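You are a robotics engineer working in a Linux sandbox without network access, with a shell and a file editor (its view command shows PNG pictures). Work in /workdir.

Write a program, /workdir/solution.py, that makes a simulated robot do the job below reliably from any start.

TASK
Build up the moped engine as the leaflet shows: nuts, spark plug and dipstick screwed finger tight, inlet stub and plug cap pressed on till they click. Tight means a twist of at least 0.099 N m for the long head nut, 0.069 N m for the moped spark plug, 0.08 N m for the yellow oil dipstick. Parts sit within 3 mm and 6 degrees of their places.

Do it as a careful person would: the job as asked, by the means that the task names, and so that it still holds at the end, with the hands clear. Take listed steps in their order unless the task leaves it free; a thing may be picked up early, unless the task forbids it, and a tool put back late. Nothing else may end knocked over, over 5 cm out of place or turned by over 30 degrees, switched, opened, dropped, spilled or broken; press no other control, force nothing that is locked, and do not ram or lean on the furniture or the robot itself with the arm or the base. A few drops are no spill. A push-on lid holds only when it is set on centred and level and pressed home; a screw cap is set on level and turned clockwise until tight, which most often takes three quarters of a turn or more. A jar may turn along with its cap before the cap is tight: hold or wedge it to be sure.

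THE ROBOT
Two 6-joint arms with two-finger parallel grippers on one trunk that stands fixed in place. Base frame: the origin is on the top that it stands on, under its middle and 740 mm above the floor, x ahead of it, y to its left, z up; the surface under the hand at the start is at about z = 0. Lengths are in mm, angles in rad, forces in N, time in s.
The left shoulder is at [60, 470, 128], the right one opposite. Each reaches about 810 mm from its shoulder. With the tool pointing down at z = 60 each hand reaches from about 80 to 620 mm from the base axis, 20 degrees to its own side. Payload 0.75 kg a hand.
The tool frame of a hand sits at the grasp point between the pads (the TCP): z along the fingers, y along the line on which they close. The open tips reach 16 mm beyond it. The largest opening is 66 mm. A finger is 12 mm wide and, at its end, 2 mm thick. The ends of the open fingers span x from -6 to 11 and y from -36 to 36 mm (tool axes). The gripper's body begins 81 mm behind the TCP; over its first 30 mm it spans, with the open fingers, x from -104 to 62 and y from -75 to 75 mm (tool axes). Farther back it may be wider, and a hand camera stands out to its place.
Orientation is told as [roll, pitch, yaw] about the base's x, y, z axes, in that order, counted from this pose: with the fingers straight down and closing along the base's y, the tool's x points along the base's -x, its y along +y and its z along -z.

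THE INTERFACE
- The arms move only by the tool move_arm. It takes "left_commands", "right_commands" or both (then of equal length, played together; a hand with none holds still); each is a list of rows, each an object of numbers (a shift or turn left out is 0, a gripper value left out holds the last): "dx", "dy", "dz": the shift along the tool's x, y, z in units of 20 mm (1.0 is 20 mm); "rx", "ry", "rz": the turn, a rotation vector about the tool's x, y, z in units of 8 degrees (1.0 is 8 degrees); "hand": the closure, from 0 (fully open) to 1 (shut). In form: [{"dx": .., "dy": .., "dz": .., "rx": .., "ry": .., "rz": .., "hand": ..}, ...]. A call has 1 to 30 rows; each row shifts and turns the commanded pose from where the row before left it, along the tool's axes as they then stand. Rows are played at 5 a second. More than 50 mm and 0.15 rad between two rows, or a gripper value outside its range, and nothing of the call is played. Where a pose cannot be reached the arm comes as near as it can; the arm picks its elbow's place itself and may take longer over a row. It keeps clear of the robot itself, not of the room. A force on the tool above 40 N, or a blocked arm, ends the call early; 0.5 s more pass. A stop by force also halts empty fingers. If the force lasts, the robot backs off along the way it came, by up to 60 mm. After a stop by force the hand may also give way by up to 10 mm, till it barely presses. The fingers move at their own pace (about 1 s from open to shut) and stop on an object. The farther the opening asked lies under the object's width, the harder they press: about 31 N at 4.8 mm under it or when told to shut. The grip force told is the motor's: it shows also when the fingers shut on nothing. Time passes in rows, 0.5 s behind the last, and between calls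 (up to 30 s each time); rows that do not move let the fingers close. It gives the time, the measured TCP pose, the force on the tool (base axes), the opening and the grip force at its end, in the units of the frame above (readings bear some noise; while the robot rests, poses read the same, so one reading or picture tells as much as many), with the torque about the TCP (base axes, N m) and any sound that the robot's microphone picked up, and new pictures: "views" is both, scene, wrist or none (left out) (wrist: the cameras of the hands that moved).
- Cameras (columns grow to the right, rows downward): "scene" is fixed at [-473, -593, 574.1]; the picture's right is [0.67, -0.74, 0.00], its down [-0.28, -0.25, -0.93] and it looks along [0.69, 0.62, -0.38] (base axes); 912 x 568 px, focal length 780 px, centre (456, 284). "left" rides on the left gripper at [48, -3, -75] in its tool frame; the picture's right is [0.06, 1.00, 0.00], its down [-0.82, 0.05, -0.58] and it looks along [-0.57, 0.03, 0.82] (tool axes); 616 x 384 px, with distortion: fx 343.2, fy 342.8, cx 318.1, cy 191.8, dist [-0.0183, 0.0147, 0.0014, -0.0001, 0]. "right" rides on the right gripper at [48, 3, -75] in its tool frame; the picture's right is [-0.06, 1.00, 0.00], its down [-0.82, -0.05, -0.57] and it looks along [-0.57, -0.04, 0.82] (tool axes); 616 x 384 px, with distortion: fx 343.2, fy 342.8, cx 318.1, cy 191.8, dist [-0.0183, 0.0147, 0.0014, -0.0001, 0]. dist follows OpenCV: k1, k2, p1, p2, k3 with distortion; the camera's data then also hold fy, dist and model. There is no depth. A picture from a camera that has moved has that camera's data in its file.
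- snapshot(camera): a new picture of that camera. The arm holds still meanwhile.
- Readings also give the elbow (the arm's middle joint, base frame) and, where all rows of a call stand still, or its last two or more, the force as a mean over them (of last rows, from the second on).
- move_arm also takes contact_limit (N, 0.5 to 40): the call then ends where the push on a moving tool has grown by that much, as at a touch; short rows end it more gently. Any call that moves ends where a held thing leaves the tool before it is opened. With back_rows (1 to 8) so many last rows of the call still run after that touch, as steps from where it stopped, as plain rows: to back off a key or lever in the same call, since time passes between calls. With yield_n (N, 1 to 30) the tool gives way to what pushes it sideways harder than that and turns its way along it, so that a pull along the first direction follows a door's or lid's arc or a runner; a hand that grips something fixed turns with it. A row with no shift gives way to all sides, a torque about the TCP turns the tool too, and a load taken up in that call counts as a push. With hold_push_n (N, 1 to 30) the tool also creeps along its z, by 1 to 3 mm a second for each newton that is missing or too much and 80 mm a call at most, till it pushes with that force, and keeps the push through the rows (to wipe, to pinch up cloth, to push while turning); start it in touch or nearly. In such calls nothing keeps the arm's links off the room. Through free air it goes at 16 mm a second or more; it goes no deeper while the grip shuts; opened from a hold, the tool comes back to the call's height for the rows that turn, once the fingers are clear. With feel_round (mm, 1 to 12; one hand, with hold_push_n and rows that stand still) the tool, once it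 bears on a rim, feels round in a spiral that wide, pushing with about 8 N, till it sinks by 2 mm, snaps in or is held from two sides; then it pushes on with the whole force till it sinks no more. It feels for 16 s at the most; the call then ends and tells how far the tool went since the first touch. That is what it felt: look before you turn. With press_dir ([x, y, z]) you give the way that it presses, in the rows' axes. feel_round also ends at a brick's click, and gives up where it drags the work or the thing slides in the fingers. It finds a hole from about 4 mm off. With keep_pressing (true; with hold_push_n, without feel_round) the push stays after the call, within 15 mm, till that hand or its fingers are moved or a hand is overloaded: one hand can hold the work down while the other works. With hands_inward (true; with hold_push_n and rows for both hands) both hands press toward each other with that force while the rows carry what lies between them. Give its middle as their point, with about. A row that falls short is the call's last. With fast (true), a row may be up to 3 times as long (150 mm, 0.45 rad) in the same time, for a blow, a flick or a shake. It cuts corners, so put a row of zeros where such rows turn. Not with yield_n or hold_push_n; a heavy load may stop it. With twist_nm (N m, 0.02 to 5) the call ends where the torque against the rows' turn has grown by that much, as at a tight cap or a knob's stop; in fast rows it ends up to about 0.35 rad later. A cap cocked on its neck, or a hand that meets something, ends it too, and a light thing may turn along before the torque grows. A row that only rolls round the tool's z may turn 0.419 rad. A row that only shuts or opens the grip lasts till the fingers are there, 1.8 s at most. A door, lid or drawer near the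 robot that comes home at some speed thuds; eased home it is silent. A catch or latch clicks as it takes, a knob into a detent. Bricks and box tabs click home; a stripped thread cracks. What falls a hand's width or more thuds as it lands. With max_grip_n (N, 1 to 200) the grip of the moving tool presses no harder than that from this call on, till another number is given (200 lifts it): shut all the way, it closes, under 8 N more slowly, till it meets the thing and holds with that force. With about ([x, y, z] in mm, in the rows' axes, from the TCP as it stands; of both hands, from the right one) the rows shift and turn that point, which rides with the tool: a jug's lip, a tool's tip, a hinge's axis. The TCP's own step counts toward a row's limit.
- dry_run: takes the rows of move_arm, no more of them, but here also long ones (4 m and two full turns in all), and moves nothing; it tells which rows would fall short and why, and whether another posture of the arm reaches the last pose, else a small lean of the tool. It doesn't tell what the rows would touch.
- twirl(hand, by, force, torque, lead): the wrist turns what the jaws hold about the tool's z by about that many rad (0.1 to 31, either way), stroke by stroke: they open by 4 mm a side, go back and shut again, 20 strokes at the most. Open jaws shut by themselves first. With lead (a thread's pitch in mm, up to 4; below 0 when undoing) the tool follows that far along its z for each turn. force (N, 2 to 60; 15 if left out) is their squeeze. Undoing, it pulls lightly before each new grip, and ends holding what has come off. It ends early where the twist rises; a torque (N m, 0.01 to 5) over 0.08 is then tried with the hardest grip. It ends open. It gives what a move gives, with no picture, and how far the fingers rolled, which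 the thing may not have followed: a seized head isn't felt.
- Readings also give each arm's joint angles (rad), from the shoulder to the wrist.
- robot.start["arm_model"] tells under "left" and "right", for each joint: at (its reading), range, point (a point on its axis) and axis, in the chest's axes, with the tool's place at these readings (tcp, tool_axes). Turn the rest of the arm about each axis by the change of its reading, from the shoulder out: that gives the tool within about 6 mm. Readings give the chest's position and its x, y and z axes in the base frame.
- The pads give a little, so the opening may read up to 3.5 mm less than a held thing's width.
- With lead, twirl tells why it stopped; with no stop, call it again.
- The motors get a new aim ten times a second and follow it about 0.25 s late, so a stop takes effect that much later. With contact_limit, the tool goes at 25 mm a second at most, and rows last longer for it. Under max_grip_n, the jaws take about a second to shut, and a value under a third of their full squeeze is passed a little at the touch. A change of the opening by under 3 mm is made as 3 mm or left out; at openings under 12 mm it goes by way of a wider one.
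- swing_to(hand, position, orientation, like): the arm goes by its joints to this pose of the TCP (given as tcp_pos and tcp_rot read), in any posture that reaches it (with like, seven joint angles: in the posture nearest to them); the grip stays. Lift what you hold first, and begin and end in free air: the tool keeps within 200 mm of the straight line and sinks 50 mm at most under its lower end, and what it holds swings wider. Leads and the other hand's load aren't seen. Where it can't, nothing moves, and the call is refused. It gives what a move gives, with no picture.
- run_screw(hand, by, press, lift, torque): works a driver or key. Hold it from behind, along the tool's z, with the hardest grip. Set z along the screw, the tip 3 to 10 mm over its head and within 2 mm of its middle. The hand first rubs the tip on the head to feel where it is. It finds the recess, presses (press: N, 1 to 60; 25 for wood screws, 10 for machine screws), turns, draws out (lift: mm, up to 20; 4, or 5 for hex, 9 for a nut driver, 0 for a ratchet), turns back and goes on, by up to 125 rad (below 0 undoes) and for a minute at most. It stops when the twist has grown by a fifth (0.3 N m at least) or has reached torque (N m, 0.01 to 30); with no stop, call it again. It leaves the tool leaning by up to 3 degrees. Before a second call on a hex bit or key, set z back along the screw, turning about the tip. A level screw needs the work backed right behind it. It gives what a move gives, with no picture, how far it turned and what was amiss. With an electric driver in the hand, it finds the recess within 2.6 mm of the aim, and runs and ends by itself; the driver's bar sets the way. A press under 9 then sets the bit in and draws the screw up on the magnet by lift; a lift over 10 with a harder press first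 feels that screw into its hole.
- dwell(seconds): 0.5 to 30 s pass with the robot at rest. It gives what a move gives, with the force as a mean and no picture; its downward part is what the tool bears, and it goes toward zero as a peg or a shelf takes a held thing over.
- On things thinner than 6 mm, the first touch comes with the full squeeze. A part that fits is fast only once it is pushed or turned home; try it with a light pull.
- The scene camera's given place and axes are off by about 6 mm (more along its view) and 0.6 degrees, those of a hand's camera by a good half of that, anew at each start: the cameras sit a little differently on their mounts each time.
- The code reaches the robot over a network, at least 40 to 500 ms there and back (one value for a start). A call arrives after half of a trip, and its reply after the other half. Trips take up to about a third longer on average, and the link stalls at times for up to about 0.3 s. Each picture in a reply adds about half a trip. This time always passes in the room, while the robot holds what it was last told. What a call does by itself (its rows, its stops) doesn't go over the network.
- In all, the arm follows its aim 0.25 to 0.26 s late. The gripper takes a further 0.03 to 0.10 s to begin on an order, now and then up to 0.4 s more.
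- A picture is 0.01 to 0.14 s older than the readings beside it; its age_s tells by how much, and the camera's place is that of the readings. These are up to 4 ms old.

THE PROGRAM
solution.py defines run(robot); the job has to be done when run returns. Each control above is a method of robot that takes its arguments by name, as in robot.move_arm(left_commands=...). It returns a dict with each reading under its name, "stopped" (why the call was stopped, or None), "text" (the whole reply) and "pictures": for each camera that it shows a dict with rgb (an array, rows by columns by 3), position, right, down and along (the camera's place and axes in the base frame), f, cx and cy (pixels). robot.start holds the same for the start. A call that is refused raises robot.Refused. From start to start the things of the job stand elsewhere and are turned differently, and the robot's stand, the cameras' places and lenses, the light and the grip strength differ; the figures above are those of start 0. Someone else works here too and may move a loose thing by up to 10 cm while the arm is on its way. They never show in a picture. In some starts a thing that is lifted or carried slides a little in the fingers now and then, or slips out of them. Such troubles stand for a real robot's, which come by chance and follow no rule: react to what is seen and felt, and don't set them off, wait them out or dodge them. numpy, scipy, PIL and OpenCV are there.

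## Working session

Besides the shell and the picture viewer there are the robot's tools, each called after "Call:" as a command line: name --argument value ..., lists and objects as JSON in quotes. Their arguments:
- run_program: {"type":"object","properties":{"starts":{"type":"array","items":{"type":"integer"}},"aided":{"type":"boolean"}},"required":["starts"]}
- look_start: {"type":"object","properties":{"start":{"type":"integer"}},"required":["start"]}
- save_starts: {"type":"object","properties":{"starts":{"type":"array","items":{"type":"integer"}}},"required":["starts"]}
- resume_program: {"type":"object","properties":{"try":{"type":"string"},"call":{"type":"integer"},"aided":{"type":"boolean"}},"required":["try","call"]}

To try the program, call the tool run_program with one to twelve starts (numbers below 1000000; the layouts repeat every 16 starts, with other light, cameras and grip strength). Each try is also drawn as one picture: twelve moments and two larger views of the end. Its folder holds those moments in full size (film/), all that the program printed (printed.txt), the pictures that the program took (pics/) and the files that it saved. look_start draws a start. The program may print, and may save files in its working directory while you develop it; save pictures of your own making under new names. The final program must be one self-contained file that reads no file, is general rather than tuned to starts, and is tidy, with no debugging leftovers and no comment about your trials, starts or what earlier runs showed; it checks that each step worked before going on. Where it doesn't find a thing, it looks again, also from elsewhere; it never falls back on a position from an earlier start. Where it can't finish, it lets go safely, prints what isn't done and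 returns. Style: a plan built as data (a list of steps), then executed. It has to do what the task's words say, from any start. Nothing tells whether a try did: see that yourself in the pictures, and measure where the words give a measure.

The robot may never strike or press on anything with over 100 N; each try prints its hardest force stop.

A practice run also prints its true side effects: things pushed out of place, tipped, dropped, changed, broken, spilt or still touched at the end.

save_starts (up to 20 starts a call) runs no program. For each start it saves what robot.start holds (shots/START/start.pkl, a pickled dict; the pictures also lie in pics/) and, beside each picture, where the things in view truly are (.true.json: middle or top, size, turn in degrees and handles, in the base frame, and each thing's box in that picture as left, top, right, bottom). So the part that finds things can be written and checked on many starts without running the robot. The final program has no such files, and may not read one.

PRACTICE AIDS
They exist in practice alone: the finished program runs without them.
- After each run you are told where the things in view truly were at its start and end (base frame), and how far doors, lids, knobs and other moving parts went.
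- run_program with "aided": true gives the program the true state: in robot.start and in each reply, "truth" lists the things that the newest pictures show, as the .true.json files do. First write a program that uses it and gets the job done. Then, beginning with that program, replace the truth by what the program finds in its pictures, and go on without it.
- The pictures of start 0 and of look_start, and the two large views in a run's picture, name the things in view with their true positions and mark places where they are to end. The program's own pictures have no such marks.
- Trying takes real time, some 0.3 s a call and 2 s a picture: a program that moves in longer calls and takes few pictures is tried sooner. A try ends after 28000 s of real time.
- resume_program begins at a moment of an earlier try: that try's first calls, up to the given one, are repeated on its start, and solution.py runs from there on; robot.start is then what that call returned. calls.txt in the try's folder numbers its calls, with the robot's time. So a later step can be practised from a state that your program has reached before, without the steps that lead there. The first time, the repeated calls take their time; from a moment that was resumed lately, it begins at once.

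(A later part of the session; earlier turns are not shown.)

```bash
cd /workdir; ls; wc -l src/*; tail -n 150 runs/028_start1/log.txt | cut -c1-260
```

```text
KEEP
RESUME
__pycache__
an1.py
an10.py
an11.py
an12.py
an13.py
an14.py
an15.py
an16.py
an17.py
an18.py
an19.py
an2.py
an20.py
an21.py
an22.py
an23.py
an24.py
an25.py
an26.py
an3.py
an4.py
an5.py
an6.py
an7.py
an8.py
an9.py
build.py
dbg.py
dev.py
dv.py
exp
lib.py
mont.py
off.py
pics
rec.py
runs
sfm.py
shots
show.py
solution.py
src
start0
sub.py
  146 src/10_geom.py
  103 src/15_shape.py
  173 src/20_view.py
  276 src/30_arm.py
   86 src/40_calib.py
   85 src/50_parts.py
  206 src/55_find.py
  108 src/60_room.py
  113 src/65_grips.py
   30 src/68_plan.py
  120 src/70_choice.py
  160 src/75_bench.py
  145 src/80_hands.py
  168 src/85_mount.py
   43 src/90_run.py
 1962 total
558 1387.4 move_arm right 3 {'views': 'none'} [402.9, -116.4, 20.2] [0.2, -0.1, 2.0] [-0.04, 0.01, 0.06] 60.2 0.1 
559 1389.2 move_arm right 2 {'views': 'none', 'max_grip_n': 200} [402.8, -115.9, 20.2] [0.5, -2.1, 4.2] [-0.05, 0.07, 0.05] 50.7 29.0 
560 1390.7 move_arm right 4 {'views': 'wrist'} [402.6, -125.0, 47.5] [-0.4, 1.0, -1.7] [0.02, -0.03, 0.01] 50.7 29.2 
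  # held moved [-0.6 -0.3  0.7] [ 2.2 -0.   0.9] off plan [ 1.1 -0.3  2.6] [2.2 0.4 1. ] q0.54
561 1394.7 move_arm right 15 {'views': 'none'} [117.8, -100.3, 35.4] [1.4, 0.6, 1.4] [0.02, -0.05, 0.04] 50.7 28.6 
562 1396.2 move_arm right 4 {'views': 'none'} [117.6, -100.5, 22.0] [-0.5, 0.0, 5.3] [-0.02, -0.13, -0.06] 50.7 29.4 
563 1397.5 move_arm right 2 {'views': 'none', 'max_grip_n': 200} [118.0, -100.8, 21.7] [0.6, 1.0, 1.6] [-0.05, 0.06, 0.01] 61.9 0.0 
564 1399.0 move_arm right 4 {'views': 'none'} [122.6, -106.8, 54.0] [-0.5, -0.6, -2.6] [0.01, -0.02, 0.04] 61.9 0.0 
  # pick plug cap [114. -95.  10.] (np.float64(-4.1), 'right', 'z', 9, 'd', 7, 'open', 31, 'tilt', 0) 0.2s
565 1401.1 move_arm right 5 {'views': 'wrist'} [129.0, -117.4, 85.5] [-0.2, 0.1, -0.5] [0.01, 0.0, -0.08] 61.9 0.2 
566 1405.6 move_arm right 18 {'views': 'wrist'} [109.8, -108.4, 91.3] [-0.1, 1.1, 1.1] [-0.06, 0.0, 0.01] 61.9 0.0 
  # sight plug cap 2 52.54037944546153 True [114. -95.  10.] -> [113.6 -93.9  10.1] axis [-0.96 -0.28  0.02]
  # pick plug cap [114. -94.  10.] (np.float64(-4.1), 'right', 'z', 9, 'd', 9, 'open', 31, 'tilt', 0) 0.1s
567 1407.8 move_arm right 2 {'views': 'none', 'max_grip_n': 200} [109.1, -108.3, 90.8] [-0.4, 0.9, 1.1] [-0.03, -0.01, -0.05] 30.8 0.1 
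568 1409.8 move_arm right 6 {'views': 'wrist'} [142.4, -95.3, 52.2] [-1.3, -2.6, 0.2] [0.0, 0.01, -0.05] 30.8 0.0 
  # fit last_look moved [-0.4 -0.3 -0.2] [-0.1  0.2 -0.3] q0.69 n402
569 1411.2 move_arm right 3 {'views': 'none'} [141.9, -93.0, 38.7] [0.8, 0.4, 1.3] [-0.05, 0.06, 0.05] 30.8 0.1 
570 1412.3 move_arm right 2 {'views': 'none'} [141.1, -94.0, 37.3] [-0.1, 1.1, 2.1] [-0.07, 0.03, 0.0] 30.8 0.1 
571 1413.6 move_arm right 3 {'views': 'none'} [141.0, -93.1, 19.4] [0.0, 0.6, 1.0] [-0.06, 0.04, 0.01] 30.8 0.0 
572 1415.2 move_arm right 2 {'views': 'none', 'max_grip_n': 200} [140.8, -95.2, 17.6] [0.5, -1.9, 2.0] [0.0, 0.06, 0.08] 17.4 28.8 
573 1416.7 move_arm right 4 {'views': 'wrist'} [140.7, -95.0, 48.7] [0.6, 0.0, -2.3] [0.02, -0.02, -0.02] 17.4 28.4 
  # held moved [-0.  -1.   0.6] [-0.   0.5  0. ] off plan [-0.3 -1.  -0.7] [-0.   0.5  0. ] q0.59
574 1421.7 move_arm right 20 {'views': 'wrist'} [218.8, -136.2, 168.8] [3.1, 2.6, 0.1] [-0.07, -0.01, -0.02] 17.4 29.2 
  # held moved [ 0.2  0.  -0.1] [ 0.   0.1 -0.1] off plan [-0.1 -0.9 -0.8] [-0.   0.5 -0.1] q0.59
575 1423.2 move_arm left 2 {'views': 'none', 'max_grip_n': 200} [272.1, 390.5, 290.3] [1.0, -1.1, 1.1] [0.04, 0.01, 0.04] 30.8 0.0 
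576 1427.4 move_arm left 17 {'views': 'wrist'} [200.3, -102.3, 240.5] [-1.7, 5.6, -2.4] [-0.03, 0.01, 0.03] 30.8 0.1 
  # fit last_look moved [-0.9 -0.3 -0.4] [-1.8 -1.7  0.4] q0.60 n472
577 1428.8 move_arm left 3 {'views': 'none'} [204.1, -109.8, 221.2] [0.6, -1.1, 1.4] [0.04, 0.02, -0.01] 30.8 0.0 
578 1430.1 move_arm left 3 {'views': 'none'} [208.8, -116.2, 213.4] [-1.1, 4.9, -1.2] [0.07, 0.02, -0.03] 30.8 0.0 
579 1431.6 move_arm left 2 {'views': 'none', 'max_grip_n': 200} [208.7, -117.1, 214.1] [-1.4, 4.7, 0.8] [0.02, -0.06, -0.02] 17.6 28.4 
580 1432.9 move_arm right 2 {'views': 'none', 'max_grip_n': 200} [218.4, -137.5, 168.5] [1.1, 1.4, -0.8] [0.01, 0.02, -0.05] 29.4 0.1 
581 1434.6 move_arm right 5 {'views': 'none'} [244.1, -171.8, 195.5] [-0.7, -0.2, -1.5] [0.02, -0.03, -0.01] 29.4 0.1 
582 1438.8 move_arm right 17 {'views': 'none'} [269.8, -415.6, 293.4] [-0.1, 0.6, -1.3] [0.0, -0.05, -0.07] 29.4 0.1 
583 snapshot {'camera': 'left'}
  # held moved [ 0.3 -0.1  0.4] [-0.  -0.4 -0. ] off plan [ 1.3 -0.1  1. ] [-0.  -0.4 -0. ] q0.47
  # checkpoint 583 brought plug cap
584 1442.9 move_arm left 14 {'views': 'wrist'} [293.2, 137.3, 294.8] [2.8, -3.8, 1.9] [0.04, 0.03, 0.02] 17.9 28.9 
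585 1445.6 move_arm left 9 {'views': 'wrist'} [260.9, 66.6, 296.5] [2.0, -5.3, 2.7] [-0.01, 0.04, 0.0] 17.9 29.0 
586 1450.2 move_arm left 18 {'views': 'wrist'} [335.6, 107.7, 296.2] [4.1, -5.1, 3.6] [0.05, 0.02, 0.02] 17.9 29.1 
  # fit line_up moved [ 0.4 -0.5 -0.8] [ 0.1  0.  -0. ] q0.70 n788
587 1452.8 move_arm left 8 {'views': 'wrist'} [292.2, 96.2, 289.0] [2.8, -3.9, 2.7] [0.01, -0.08, -0.03] 17.9 29.1 
  # held moved [-0.1  0.  -0.4] [-0.   0.2 -0. ] off plan [ 1.2 -0.   0.6] [-0.  -0.2 -0. ] q0.51
588 1454.2 move_arm left 3 {'views': 'none'} [291.4, 96.0, 282.6] [3.0, -4.4, 2.5] [0.05, 0.01, -0.04] 17.9 29.1 
589 1455.7 move_arm left 4 {'views': 'wrist'} [291.0, 95.4, 272.8] [1.4, -3.4, 3.1] [0.05, 0.04, 0.0] 17.9 29.2 
  # held moved [ 0.1 -0.   0.3] [ 0.  -0.2 -0. ] off plan [ 1.3 -0.1  0.9] [ 0.  -0.4 -0.1] q0.50
  # entered [ 1.1  0.7 -6.7]
590 1457.4 move_arm left 4 {'views': 'none'} [290.6, 96.6, 266.8] [3.0, -4.1, 7.9] [0.05, 0.06, 0.01] 17.9 29.0 
591 1458.5 move_arm left 2 {'views': 'none', 'max_grip_n': 200} [290.6, 96.7, 266.7] [2.4, -3.7, 8.6] [0.03, 0.1, -0.02] 17.9 29.5 
592 1460.4 move_arm left 6 {'views': 'none'} [290.8, 96.3, 266.3] [-0.9, 0.7, 13.3] [0.08, 0.07, 0.02] 17.9 29.2 
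593 1462.3 move_arm left 6 {'views': 'none'} [290.3, 96.2, 264.9] [0.3, -1.7, 22.2] [0.06, 0.1, -0.03] 17.9 29.5  heard: snap
594 1463.4 move_arm left 2 {'views': 'none'} [290.2, 96.3, 265.4] [4.0, -4.3, 4.4] [0.18, 0.01, -0.08] 17.9 28.6 
595 1464.7 move_arm left 2 {'views': 'none', 'max_grip_n': 200} [288.7, 96.5, 265.5] [0.0, -1.4, 0.3] [0.0, -0.04, 0.04] 28.8 0.1 
596 1466.2 move_arm left 4 {'views': 'none'} [288.9, 99.3, 298.4] [-2.2, 3.6, -3.4] [-0.01, 0.01, 0.02] 28.8 0.1 
597 1468.0 move_arm left 5 {'views': 'wrist'} [282.1, 120.3, 325.6] [2.4, -3.1, 2.5] [0.02, 0.01, 0.0] 28.8 0.1 
598 1471.4 move_arm left 13 {'views': 'wrist'} [305.3, 116.6, 327.5] [-2.9, 3.1, -1.8] [0.06, -0.04, 0.04] 28.8 0.1 
  # sits False [0.6 0.4 3.2] False
  # Attempt 1: the plug cap does not sit on its seat.
599 1473.2 move_arm left 2 {'views': 'none', 'max_grip_n': 200} [305.5, 116.5, 327.7] [-2.7, 3.4, -3.0] [0.01, 0.04, 0.02] 31.9 0.1 
600 1477.5 move_arm left 17 {'views': 'none'} [290.3, 96.2, 294.7] [2.6, -4.5, 3.7] [0.02, -0.01, 0.01] 31.9 0.0 
601 1478.8 move_arm left 3 {'views': 'none'} [290.2, 95.7, 278.0] [3.3, -4.6, 2.7] [0.08, 0.06, -0.01] 31.9 0.0 
602 1480.1 move_arm left 3 {'views': 'none'} [290.2, 95.5, 262.2] [3.3, -4.1, 2.0] [0.02, -0.01, -0.05] 31.9 0.1 
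603 1481.4 move_arm left 2 {'views': 'none', 'max_grip_n': 200} [290.7, 96.0, 262.0] [2.3, -4.3, 2.8] [0.03, 0.01, -0.06] 18.2 29.2 
604 1482.9 move_arm left 4 {'views': 'none'} [290.3, 96.2, 262.0] [1.8, -4.0, 4.4] [0.03, 0.03, 0.11] 18.2 29.2 
605 1484.0 move_arm left 2 {'views': 'none', 'max_grip_n': 200} [290.3, 96.2, 262.0] [1.9, -4.3, 4.9] [0.08, 0.04, 0.1] 18.2 28.8 
606 1485.7 move_arm left 5 {'views': 'none'} [290.3, 96.0, 261.7] [-1.4, -0.5, 11.3] [0.03, 0.11, -0.04] 18.2 29.2 
607 1486.8 move_arm left 2 {'views': 'none'} [290.3, 96.0, 261.9] [1.5, -1.2, 2.2] [0.14, 0.03, -0.03] 18.2 29.2 
608 1488.1 move_arm left 2 {'views': 'none', 'max_grip_n': 200} [290.6, 95.3, 261.9] [1.7, -2.4, 1.8] [0.03, 0.02, 0.02] 29.1 0.1 
609 1489.6 move_arm left 4 {'views': 'none'} [290.6, 97.4, 294.2] [-2.5, 4.7, -1.8] [-0.02, -0.01, 0.06] 29.1 0.1 
610 1491.4 move_arm left 5 {'views': 'wrist'} [281.9, 120.9, 325.2] [1.6, -2.5, 3.3] [0.02, 0.0, 0.0] 29.1 0.1 
611 1494.8 move_arm left 13 {'views': 'wrist'} [304.5, 116.2, 328.4] [-3.4, 3.2, -4.3] [0.0, -0.05, 0.05] 29.1 0.1 
  # sits False [0.5 0.3 3.6] False
  # Attempt 2: the plug cap does not sit on its seat.
612 1496.7 move_arm left 2 {'views': 'none', 'max_grip_n': 200} [304.7, 116.2, 328.6] [-3.1, 2.5, -2.8] [-0.01, -0.05, 0.02] 29.1 0.1 
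613 1501.2 move_arm left 18 {'views': 'none'} [290.1, 97.3, 295.6] [3.2, -5.0, 2.3] [0.01, 0.0, -0.02] 29.1 0.1 
614 1502.5 move_arm left 3 {'views': 'none'} [289.8, 97.0, 276.5] [1.9, -5.3, 2.6] [0.03, 0.05, 0.06] 29.1 0.0 
615 1503.6 move_arm left 2 {'views': 'none'} [290.1, 96.8, 276.4] [0.9, -0.7, -0.7] [-0.04, -0.01, -0.03] 29.1 0.0 
616 1504.9 move_arm left 3 {'views': 'none'} [289.9, 97.2, 265.1] [2.4, -3.4, 1.8] [0.01, 0.04, -0.06] 29.1 0.2 
617 1506.2 move_arm left 2 {'views': 'none', 'max_grip_n': 200} [290.0, 97.1, 264.0] [2.4, -2.8, 2.5] [0.07, -0.01, -0.03] 18.2 29.7 
618 1507.9 move_arm left 5 {'views': 'none'} [289.5, 97.6, 264.1] [3.5, -4.2, 6.5] [0.05, 0.02, 0.09] 17.9 29.1 
619 1509.0 move_arm left 2 {'views': 'none', 'max_grip_n': 200} [289.5, 97.6, 264.2] [3.4, -4.2, 6.0] [0.04, -0.07, 0.11] 17.9 29.5 
620 1510.9 move_arm left 6 {'views': 'none'} [289.9, 97.4, 263.8] [-2.6, 1.6, 9.3] [0.0, -0.02, 0.02] 17.9 29.4 
621 1512.0 move_arm left 2 {'views': 'none'} [289.8, 97.5, 264.1] [0.7, -1.6, 1.8] [-0.01, 0.05, -0.04] 17.9 29.1 
622 1513.3 move_arm left 2 {'views': 'none', 'max_grip_n': 200} [290.4, 97.8, 264.1] [0.1, -1.7, 1.5] [0.02, 0.03, 0.02] 28.8 0.0 
623 1514.8 move_arm left 4 {'views': 'none'} [288.7, 98.6, 296.0] [-2.8, 4.1, -2.2] [-0.03, -0.04, 0.0] 28.8 0.1 
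624 1516.6 move_arm left 5 {'views': 'wrist'} [282.4, 119.8, 324.3] [2.1, -3.2, 2.8] [0.01, 0.0, -0.01] 28.8 0.2 
625 1520.1 move_arm left 13 {'views': 'wrist'} [305.0, 115.4, 327.9] [-2.6, 2.8, -1.7] [0.05, 0.01, -0.01] 28.8 0.1 
  # sits False [0.6 0.4 3.4] False
  # Attempt 3: the plug cap does not sit on its seat.
626 1522.0 move_arm left 2 {'views': 'none', 'max_grip_n': 200} [305.5, 114.9, 328.0] [-1.5, 1.7, -1.3] [0.02, 0.03, 0.01] 31.9 0.0 
627 1526.3 move_arm left 17 {'views': 'none'} [289.6, 96.4, 296.1] [2.2, -4.3, 4.8] [0.03, 0.01, 0.04] 31.9 0.1 
628 1527.6 move_arm left 3 {'views': 'none'} [290.4, 96.8, 279.0] [2.7, -4.6, 2.2] [0.04, 0.02, -0.03] 31.9 0.0 
629 1528.9 move_arm left 3 {'views': 'none'} [290.9, 95.7, 262.3] [3.2, -5.3, 2.4] [0.03, -0.03, 0.02] 31.9 0.1 
630 1530.2 move_arm left 2 {'views': 'none', 'max_grip_n': 200} [290.7, 95.8, 262.3] [2.3, -2.7, 0.4] [-0.01, -0.08, -0.06] 18.2 28.8 
631 1531.5 move_arm left 3 {'views': 'none'} [290.5, 96.1, 262.5] [3.0, -4.5, 4.8] [0.09, -0.05, 0.01] 18.2 29.2 
632 1532.6 move_arm left 2 {'views': 'none', 'max_grip_n': 200} [290.4, 96.2, 262.6] [3.1, -5.2, 5.4] [0.14, -0.04, 0.0] 18.2 28.7 
633 1534.5 move_arm left 6 {'views': 'none'} [290.4, 96.0, 262.0] [-2.1, 0.6, 9.3] [-0.12, 0.04, -0.09] 18.2 28.8 
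634 1535.6 move_arm left 2 {'views': 'none'} [290.4, 96.0, 262.2] [-0.3, 0.7, 0.7] [-0.11, -0.01, -0.05] 18.2 29.3 
635 1536.9 move_arm left 2 {'views': 'none', 'max_grip_n': 200} [290.2, 96.1, 262.5] [0.1, 0.3, -0.3] [0.05, -0.02, 0.0] 29.1 0.1 
636 1538.4 move_arm left 4 {'views': 'none'} [289.7, 98.4, 295.4] [-3.0, 4.0, -3.9] [0.02, -0.06, 0.05] 29.1 0.1 
637 1540.2 move_arm left 5 {'views': 'wrist'} [280.3, 122.2, 326.3] [2.1, -3.4, 1.6] [0.04, 0.0, 0.04] 29.1 0.0 
638 1543.6 move_arm left 13 {'views': 'wrist'} [305.2, 116.8, 327.5] [-2.6, 3.2, -3.3] [0.02, -0.05, 0.05] 29.1 0.0 
  # sits False [0.7 0.4 3.1] False
  # Attempt 4: the plug cap does not sit on its seat.
639 1545.5 move_arm left 2 {'views': 'none', 'max_grip_n': 200} [305.3, 116.7, 327.7] [-2.8, 1.9, -2.4] [0.02, -0.03, 0.05] 29.1 0.0 
640 1549.5 move_arm left 16 {'views': 'none'} [291.2, 96.1, 295.4] [3.9, -4.4, 3.5] [0.01, 0.02, -0.03] 29.1 0.0 
641 1550.8 move_arm left 3 {'views': 'none'} [290.5, 96.5, 277.0] [3.2, -4.0, 2.8] [0.03, 0.02, -0.02] 29.1 0.1 
642 1552.1 move_arm left 3 {'views': 'none'} [290.2, 96.5, 262.5] [2.3, -4.6, 1.7] [0.03, 0.02, -0.01] 29.1 0.1 
643 1553.4 move_arm left 2 {'views': 'none', 'max_grip_n': 200} [290.2, 96.5, 262.5] [3.1, -2.5, 1.6] [-0.01, 0.02, -0.13] 18.2 29.2 
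644 1554.7 move_arm left 3 {'views': 'none'} [289.9, 96.8, 262.7] [4.3, -5.5, 5.1] [0.12, 0.07, -0.01] 18.2 28.8 
645 1555.8 move_arm left 2 {'views': 'none', 'max_grip_n': 200} [289.9, 96.8, 262.7] [4.2, -5.5, 5.6] [0.07, 0.0, -0.02] 18.2 29.3 
646 1557.7 move_arm left 6 {'views': 'none'} [290.0, 96.8, 262.4] [-1.5, -0.2, 8.2] [-0.08, -0.01, 0.04] 18.2 29.1 
647 1558.8 move_arm left 2 {'views': 'none'} [290.0, 96.8, 262.6] [0.9, -2.1, 2.0] [0.14, 0.05, -0.05] 18.2 28.9 
648 1560.1 move_arm left 2 {'views': 'none', 'max_grip_n': 200} [290.3, 96.1, 262.4] [2.2, -2.9, 2.4] [0.04, -0.01, 0.01] 29.1 0.1 
649 1561.6 move_arm left 4 {'views': 'none'} [289.6, 97.7, 294.4] [-3.0, 3.7, -2.5] [-0.03, -0.04, -0.01] 29.1 0.1 
650 1563.4 move_arm left 5 {'views': 'wrist'} [281.0, 121.3, 325.6] [0.8, -3.0, 2.6] [0.02, 0.02, -0.01] 29.1 0.1 
651 1566.8 move_arm left 13 {'views': 'wrist'} [305.5, 116.7, 326.9] [-3.2, 2.9, -3.5] [-0.02, 0.0, 0.02] 29.1 0.1 
  # sits False [0.5 0.  3.6] False
  # Attempt 5: the plug cap does not sit on its seat.
652 1568.6 move_arm left 2 {'views': 'none', 'max_grip_n': 200} [306.3, 116.0, 327.5] [-1.1, 0.4, 0.3] [0.03, 0.04, 0.02] 32.2 0.0 
653 1573.5 move_arm left 20 {'views': 'none'} [292.4, 98.7, 295.5] [2.5, -4.6, 2.6] [0.01, 0.03, -0.06] 32.2 0.1 
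654 1574.8 move_arm left 3 {'views': 'none'} [289.4, 96.0, 278.2] [2.8, -4.9, 2.4] [0.03, 0.0, -0.01] 32.2 0.0 
655 1575.9 move_arm left 2 {'views': 'none'} [291.0, 97.1, 277.9] [0.6, -2.9, 2.1] [-0.04, -0.04, 0.0] 32.2 0.0 
656 1577.2 move_arm left 3 {'views': 'none'} [290.8, 96.9, 262.5] [2.7, -4.4, 1.6] [0.03, 0.02, 0.05] 32.2 0.1 
657 1578.5 move_arm left 2 {'views': 'none', 'max_grip_n': 200} [290.7, 96.9, 262.5] [1.9, -4.2, 1.0] [0.06, 0.02, 0.03] 18.5 29.1 
658 1580.2 move_arm left 5 {'views': 'none'} [290.6, 97.2, 262.6] [2.0, -3.2, 6.1] [0.04, 0.02, -0.18] 18.5 28.4 
659 1581.3 move_arm left 2 {'views': 'none', 'max_grip_n': 200} [290.6, 97.2, 262.6] [2.5, -3.8, 7.5] [0.1, -0.01, -0.1] 18.5 29.0 
660 1583.2 move_arm left 6 {'views': 'none'} [290.6, 97.0, 262.2] [-2.6, 2.0, 10.1] [-0.06, 0.05, -0.05] 18.5 29.2 
661 1584.3 move_arm left 2 {'views': 'none'} [290.6, 97.0, 262.5] [0.7, -0.9, 0.0] [-0.06, 0.06, 0.06] 18.5 29.2 
662 1585.6 move_arm left 2 {'views': 'none', 'max_grip_n': 200} [290.8, 95.9, 262.7] [1.6, -4.1, 2.6] [0.04, -0.01, 0.03] 28.6 0.1 
663 1587.1 move_arm left 4 {'views': 'none'} [288.5, 100.1, 294.7] [-3.4, 3.9, -3.4] [0.0, 0.0, 0.0] 28.6 0.0 
664 1589.1 move_arm left 6 {'views': 'wrist'} [272.0, 115.2, 323.9] [1.7, -2.9, 2.8] [-0.06, -0.01, -0.06] 28.6 0.1 
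665 1593.8 move_arm left 19 {'views': 'wrist'} [305.9, 116.7, 327.2] [-1.6, 2.5, -0.5] [0.02, 0.08, -0.02] 28.6 0.1 
  # sits False [0.6 0.3 3.5] False
  # Attempt 6: the plug cap does not sit on its seat.
666 1595.6 move_arm left 2 {'views': 'none', 'max_grip_n': 200} [305.9, 116.7, 327.3] [-3.3, 3.4, -3.4] [0.0, -0.02, -0.03] 31.6 0.1 
667 1599.6 move_arm left 16 {'views': 'none'} [292.5, 95.2, 295.3] [3.5, -4.1, 3.2] [0.0, -0.01, -0.03] 31.6 0.1 
668 1600.9 move_arm left 3 {'views': 'none'} [289.7, 95.2, 277.2] [3.1, -4.0, 3.5] [0.03, 0.0, -0.04] 31.6 0.0 
669 1602.2 move_arm left 3 {'views': 'none'} [290.8, 95.8, 262.5] [2.4, -4.4, 2.8] [0.09, -0.01, 0.01] 31.6 0.1 
670 1603.7 move_arm left 2 {'views': 'none', 'max_grip_n': 200} [290.5, 96.0, 262.6] [1.3, -4.5, 0.1] [0.0, -0.04, 0.0] 18.2 28.5 
671 1605.0 move_arm left 3 {'views': 'none'} [290.4, 96.2, 262.6] [2.2, -5.2, 4.9] [0.03, -0.05, 0.1] 18.2 29.1 
672 1606.1 move_arm left 2 {'views': 'none', 'max_grip_n': 200} [290.4, 96.2, 262.6] [1.9, -5.4, 3.1] [0.06, -0.09, 0.12] 18.2 28.7 
673 1608.0 move_arm left 6 {'views': 'none'} [290.5, 96.0, 262.3] [0.0, -2.0, 11.7] [0.06, 0.04, -0.08] 18.2 29.1 
674 1609.1 move_arm left 2 {'views': 'none'} [290.5, 96.1, 262.5] [0.5, -0.9, 0.5] [-0.13, -0.14, -0.07] 18.2 29.3 
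675 1610.4 move_arm left 2 {'views': 'none', 'max_grip_n': 200} [290.8, 95.6, 261.0] [1.9, -3.5, 1.9] [0.03, 0.01, 0.02] 29.1 0.2 
676 1611.9 move_arm left 4 {'views': 'none'} [289.8, 97.7, 294.8] [-2.6, 4.2, -3.1] [-0.03, -0.02, -0.01] 29.1 0.0 
677 1613.9 move_arm left 6 {'views': 'wrist'} [281.6, 121.9, 325.2] [2.2, -3.3, 2.7] [-0.04, 0.02, 0.04] 29.1 0.1 
678 1617.5 move_arm left 13 {'views': 'wrist'} [305.0, 116.4, 328.0] [-3.4, 2.3, -1.3] [0.02, 0.0, 0.05] 29.1 0.0 
  # sits False [0.5 0.1 3.5] False
  # Attempt 7: the plug cap does not sit on its seat.
  # carry_out TROUBLE the plug cap could not be mounted
```

```bash
cd /workdir; cat src/68_plan.py src/85_mount.py src/90_run.py
```

```text
# ---------------------------------------------------------------- the plan

class Step:
    """One part to be mounted, with its underside at this place of the engine's frame.

    It meets its guide, the thing that it is lined up with, at the height entry above that place, and is lowered
    to the height drop. There it is let go, pressed home, or screwed down to a twist on a thread of this pitch.
    """

    def __init__(self, kind, place, entry, drop=0.0, guide=ENGINE, fixing="lay", pitch=0.0, twist=0.0):
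        self.kind, self.seat, self.entry, self.drop, self.guide = kind, pose(place), entry, drop, guide
        self.fixing, self.pitch, self.twist = fixing, pitch, twist
        self.turns = kind.turns if fixing == "lay" and kind.turns else 24


PLAN = [
    Step(REED, (0, POCKET, 66), entry=24),
    Step(STUB, (0, POCKET, 96), entry=15, guide=REED, fixing="press"),
    Step(DIPSTICK, (0, FILLER, 75), entry=26, drop=5, fixing="screw", pitch=1.5, twist=0.08),
    Step(BASE_GASKET, (0, 0, 100), entry=110, drop=14),
    Step(BARREL, (0, 0, 102), entry=108),
    Step(HEAD_GASKET, (0, 0, 172), entry=38, drop=4),
    Step(HEAD, (0, 0, 174), entry=36),
    *(Step(WASHER, (x, y, 195), entry=15, drop=3) for x, y in STUDS),
    *(Step(NUT, (x, y, 198), entry=12, drop=6, fixing="screw", pitch=1.0, twist=0.099) for x, y in STUDS),
    Step(PLUG, (0, 0, 178), entry=11, drop=5, guide=HEAD, fixing="screw", pitch=1.25, twist=0.069),
    Step(CAP, (0, 0, 217), entry=19, guide=PLUG, fixing="press"),
]


# ---------------------------------------------------------------- mounting

WRIST_FRICTION = 0.04


def guide_of(bench, step):
    return next(thing for thing in bench.things if thing.kind is step.guide and thing.mounted)


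def line_up(bench, arm, step):
    """Looks at the step's guide with the part in hand, and gives the part's seat."""
    bench.retire(arm.other)
    found = best_seat(arm, step, bench.engine, arm.held, min(arm.width + 10, WIDEST), bench.space(arm))
    if found is None:
        raise Trouble(f"the {step.kind.name} cannot be brought to its seat")
    seat, guide = found[1], guide_of(bench, step)
    mouth = apply(inv(guide.T) @ seat, Z * step.entry)
    shape = guide.kind.shape.around(mouth, 30 if step.kind.small else 75)
    hover = seat @ shift(z=step.entry) @ inv(arm.held)
    asides = [(-12, 0), (15, 40), (15, -40)] if step.kind.small else [(0, 0), (0, 85), (0, -85), (40, 0)]
    poses = [shift(z=height) @ hover @ turn(Z, roll * DEG) @ shift(x, y)
             for height in (16, 30, 45) for roll in (0, 35, -35, 70, -70) for x, y in asides]
    views = bench.look_from(arm, poses, shape, guide.T, guide, 3 if step.kind.small else 2,
                            mouth + circle(9, 2, n=12) if step.kind.small else None)
    T = fit(shape, guide.T, views, (1.5, 1.5, 1, 0.004, 0.004, 0.015), 6.0, bench.screens(arm, guide, arm.load), pivot=mouth)[0]
    return T @ inv(guide.T) @ seat


def height_over(seat, arm):
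    return apply(inv(seat), arm.load.T[:3, 3])[2]


def enter(bench, arm, step, seat):
    """Brings the part onto its guide; where it bears on the rim, it is led round in circles until it sinks."""
    def tool(height, aside=0.0):
        return seat @ pose(Z * (step.entry + height) + aside) @ inv(arm.held)

    bench.travel(arm, tool(HOVER), look=True)
    refit_held(arm)
    arm.go(tool(4))
    arm.settle(tool(4))
    for radius in (0, 1.5, 3):
        angles = np.radians(range(0, 420, 60)) if radius else []
        arm.go(*(tool(-8, radius * heading(a)) for a in angles), tool(-8), pace=1 if radius else 0.6, free=False, look=True)
        refit_held(arm)
        if height_over(seat, arm) < step.entry - 3.5:
            return
    raise Trouble(f"the {step.kind.name} does not go in")


def take_again(bench, step, part):
    """Takes hold of a part that is on its guide but not home, and gives the arm."""
    space, final = Space(screens_of(bench.others(part))), final_grips(bench, step)
    options = [(comfort(arm, part.T @ grip.T) + min(room, 4) / 2, arm, grip, opening) for arm in final for grip in final[arm]
               for room, opening in [widest_room(space, part.T @ grip.T @ shift(z=-6), grip.width)]]
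    _, arm, grip, opening = max(options, key=lambda option: option[0])
    bench.retire(arm.other)
    arm.set_fingers(opening)
    above = part.T @ grip.T @ shift(z=-max(STANDOFF, step.entry - apply(inv(part.seat), part.T[:3, 3])[2]))
    bench.travel(arm, above)
    arm.hold(part, grip, close_on(arm, part, part.T, grip))
    return arm


def lay(arm, step, seat):
    let_go(arm, back=max(STANDOFF, step.entry - step.drop), margin=4)
    return True


def press(arm, step, seat):
    """Presses the part home, ever harder, and tells whether it clicked."""
    arm.set_fingers(0)
    for push in (8, 14, 20, 26, 31):
        arm.go(seat @ inv(arm.held), push=-Z * push)
        clicked = "snap" in arm.heard or "click" in arm.heard
        if clicked or height_over(seat, arm) < -6:
            break
    arm.go(arm.tool, free=False)
    let_go(arm)
    return clicked


def screw(arm, step, seat):
    """Turns the part down stroke by stroke, and tells whether it got tight."""
    waist, corners, notch = arm.grip.waist, step.kind.shape.corners, 2 * np.pi / step.kind.turns
    opening = 2 * norm(corners[corners[:, 2] > waist.z, :2], axis=1).max() + 9
    height = np.clip(height_over(seat, arm), 0, step.drop + 1)

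    def open_up():
        arm.go(arm.tool, free=False)
        arm.release()
        arm.set_fingers(opening)

    def grip_anew(back, off=0.0):
        open_up()
        if back:
            arm.roll(-back)
        arm.go(frame(apply(seat, Z * (max(height, 0) + waist.z + TIP)), -seat[:3, 2], arm.tool[:3, 0]) @ shift(-off))
        arm.set_fingers(0)
        if not waist.width - 5 < arm.width < opening - 5:
            raise Trouble(f"the {step.kind.name} is not between the fingers")

    def tighten():
        grip_anew(notch * (arm.q[5] > 2.4), PAD)
        twists = [0.0, 0.0]
        while len(twists) < 10 and twists[-1] < 2.5 * step.twist:
            arm.roll(0.02, off=PAD)
            twists.append(arm.wrench[5] - WRIST_FRICTION)
        return np.mean(sorted(twists)[-3:]) > step.twist or twists[-1] > 2.5 * step.twist

    tight = False
    while not tight and height > -2.5 * step.pitch:
        angle = 2.85 - arm.q[5]
        advance = step.pitch * angle / (2 * np.pi)
        arm.go(arm.tool, push=-3 * Z)
        start = arm.q[5]
        stopped = arm.roll(angle, advance, twist_nm=0.8 * step.twist)["stopped"]
        height -= max(advance * (arm.q[5] - start) / angle, 0.3)
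        tight = (stopped or arm.wrench[5] - WRIST_FRICTION > step.twist) and tighten()
        if not tight:
            grip_anew((arm.q[5] + 2.85) // notch * notch)
    open_up()
    arm.go(arm.tool @ shift(z=-STANDOFF), free=False)
    return tight


FIXINGS = {"lay": lay, "press": press, "screw": screw}


def sits(bench, step, part):
    """Looks at a part that was put on its guide, notes where it is, and tells whether that is its seat."""
    kind, seat = step.kind, part.seat
    part.T = spun_like(kind, seat, part.T) if kind.turns != 2 or step.fixing == "lay" else frame(seat[:3, 3], Z, part.T[:3, 0])
    arm = bench.nearest_arm(part.middle)
    views, screens = bench.inspect(arm, part), bench.screens(arm, part)
    spins = np.arange(0, 2 * np.pi / kind.turns - 0.01, 0.35) if step.fixing == "screw" else [0]
    T, quality, _ = max((fit(kind.shape, part.T @ shift(z=z) @ turn(Z, spin), views, (1, 1, 2, 0.04, 0.04, 0.2), 4.0, screens)
                         for z in (0, 3.5, 7) for spin in spins), key=lambda result: result[1])
    off = apply(inv(seat), T[:3, 3])
    if quality > CREDIBLE and norm(off[:2]) < 2.5 and off[2] < 2.3 and angle_between(T[:3, 2], seat[:3, 2]) < 5 * DEG:
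        part.T = frame(T[:3, 3], seat[:3, 2], T[:3, 0])
        return True
    starts = [T] + [part.T @ shift(z=z) @ turn(heading(way), 0.25 * (way > 0))
                    for z in np.arange(4, step.entry + 5, 4) for way in np.pi / 2 * np.arange(5 if kind.height < 4 else 1)]
    best = weightiest(kind, starts, views, screens)
    part.T = best.T
    if best.merit < CREDIBLE or norm(apply(inv(seat), best.middle)[:2]) > 4 or angle_between(best.T[:3, 2], Z) > 0.5:
        part.seat, part.lost = None, best.merit < CREDIBLE
    return False


def mount(bench, step, part):
    """One go at the step; raises Trouble unless the part is then seen on its seat, and is fast."""
    if part.seat is None:
        arm = bring(bench, step, part)
        part.seat, arm.heard = line_up(bench, arm, step), ""
        enter(bench, arm, step, part.seat)
    else:
        arm = take_again(bench, step, part)
    arm.go(part.seat @ shift(z=step.drop - 2.5) @ inv(arm.held), pace=0.6, free=False)
    fast = FIXINGS[step.fixing](arm, step, part.seat)
    if not sits(bench, step, part):
        raise Trouble(f"the {step.kind.name} does not sit on its seat")
    if not fast:
        raise Trouble(f"the {step.kind.name} is not fast")
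    part.mounted = True


# ------------------------------------------------------------------ the job

ATTEMPTS = 7


def back_off(bench, step, part):
    """After a trouble: gets the hands into free air, with the part if one of them has it."""
    for arm in bench.arms.values():
        if arm.load and part.seat is not None:
            arm.go(shift(z=max(step.entry + HOVER - height_over(part.seat, arm), 0)) @ arm.tool, free=False)
            part.seat = None
        elif not arm.load:
            if arm.opening == 0:
                arm.set_fingers(arm.width + 10)
            if bench.space(arm).clearance(arm.tool, carried(arm)) < 5:
                arm.go(arm.tool @ shift(z=-STANDOFF), free=False)
    if part.lost:
        part.seat = None


def carry_out(bench, step):
    """Works at a step until it is done, or has failed too often."""
    part, failed = choose_part(bench, step), False
    for attempt in range(ATTEMPTS):
        try:
            if failed:
                back_off(bench, step, part)
            return mount(bench, step, part)
        except Trouble as trouble:
            print(f"Attempt {attempt + 1}: {trouble}.")
            failed = True
    raise Trouble(f"the {step.kind.name} could not be mounted")


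def run(robot):
    bench = Bench(robot)
    bench.survey()
    for step in PLAN:
        carry_out(bench, step)
    for arm in bench.arms.values():
        bench.retire(arm)
```

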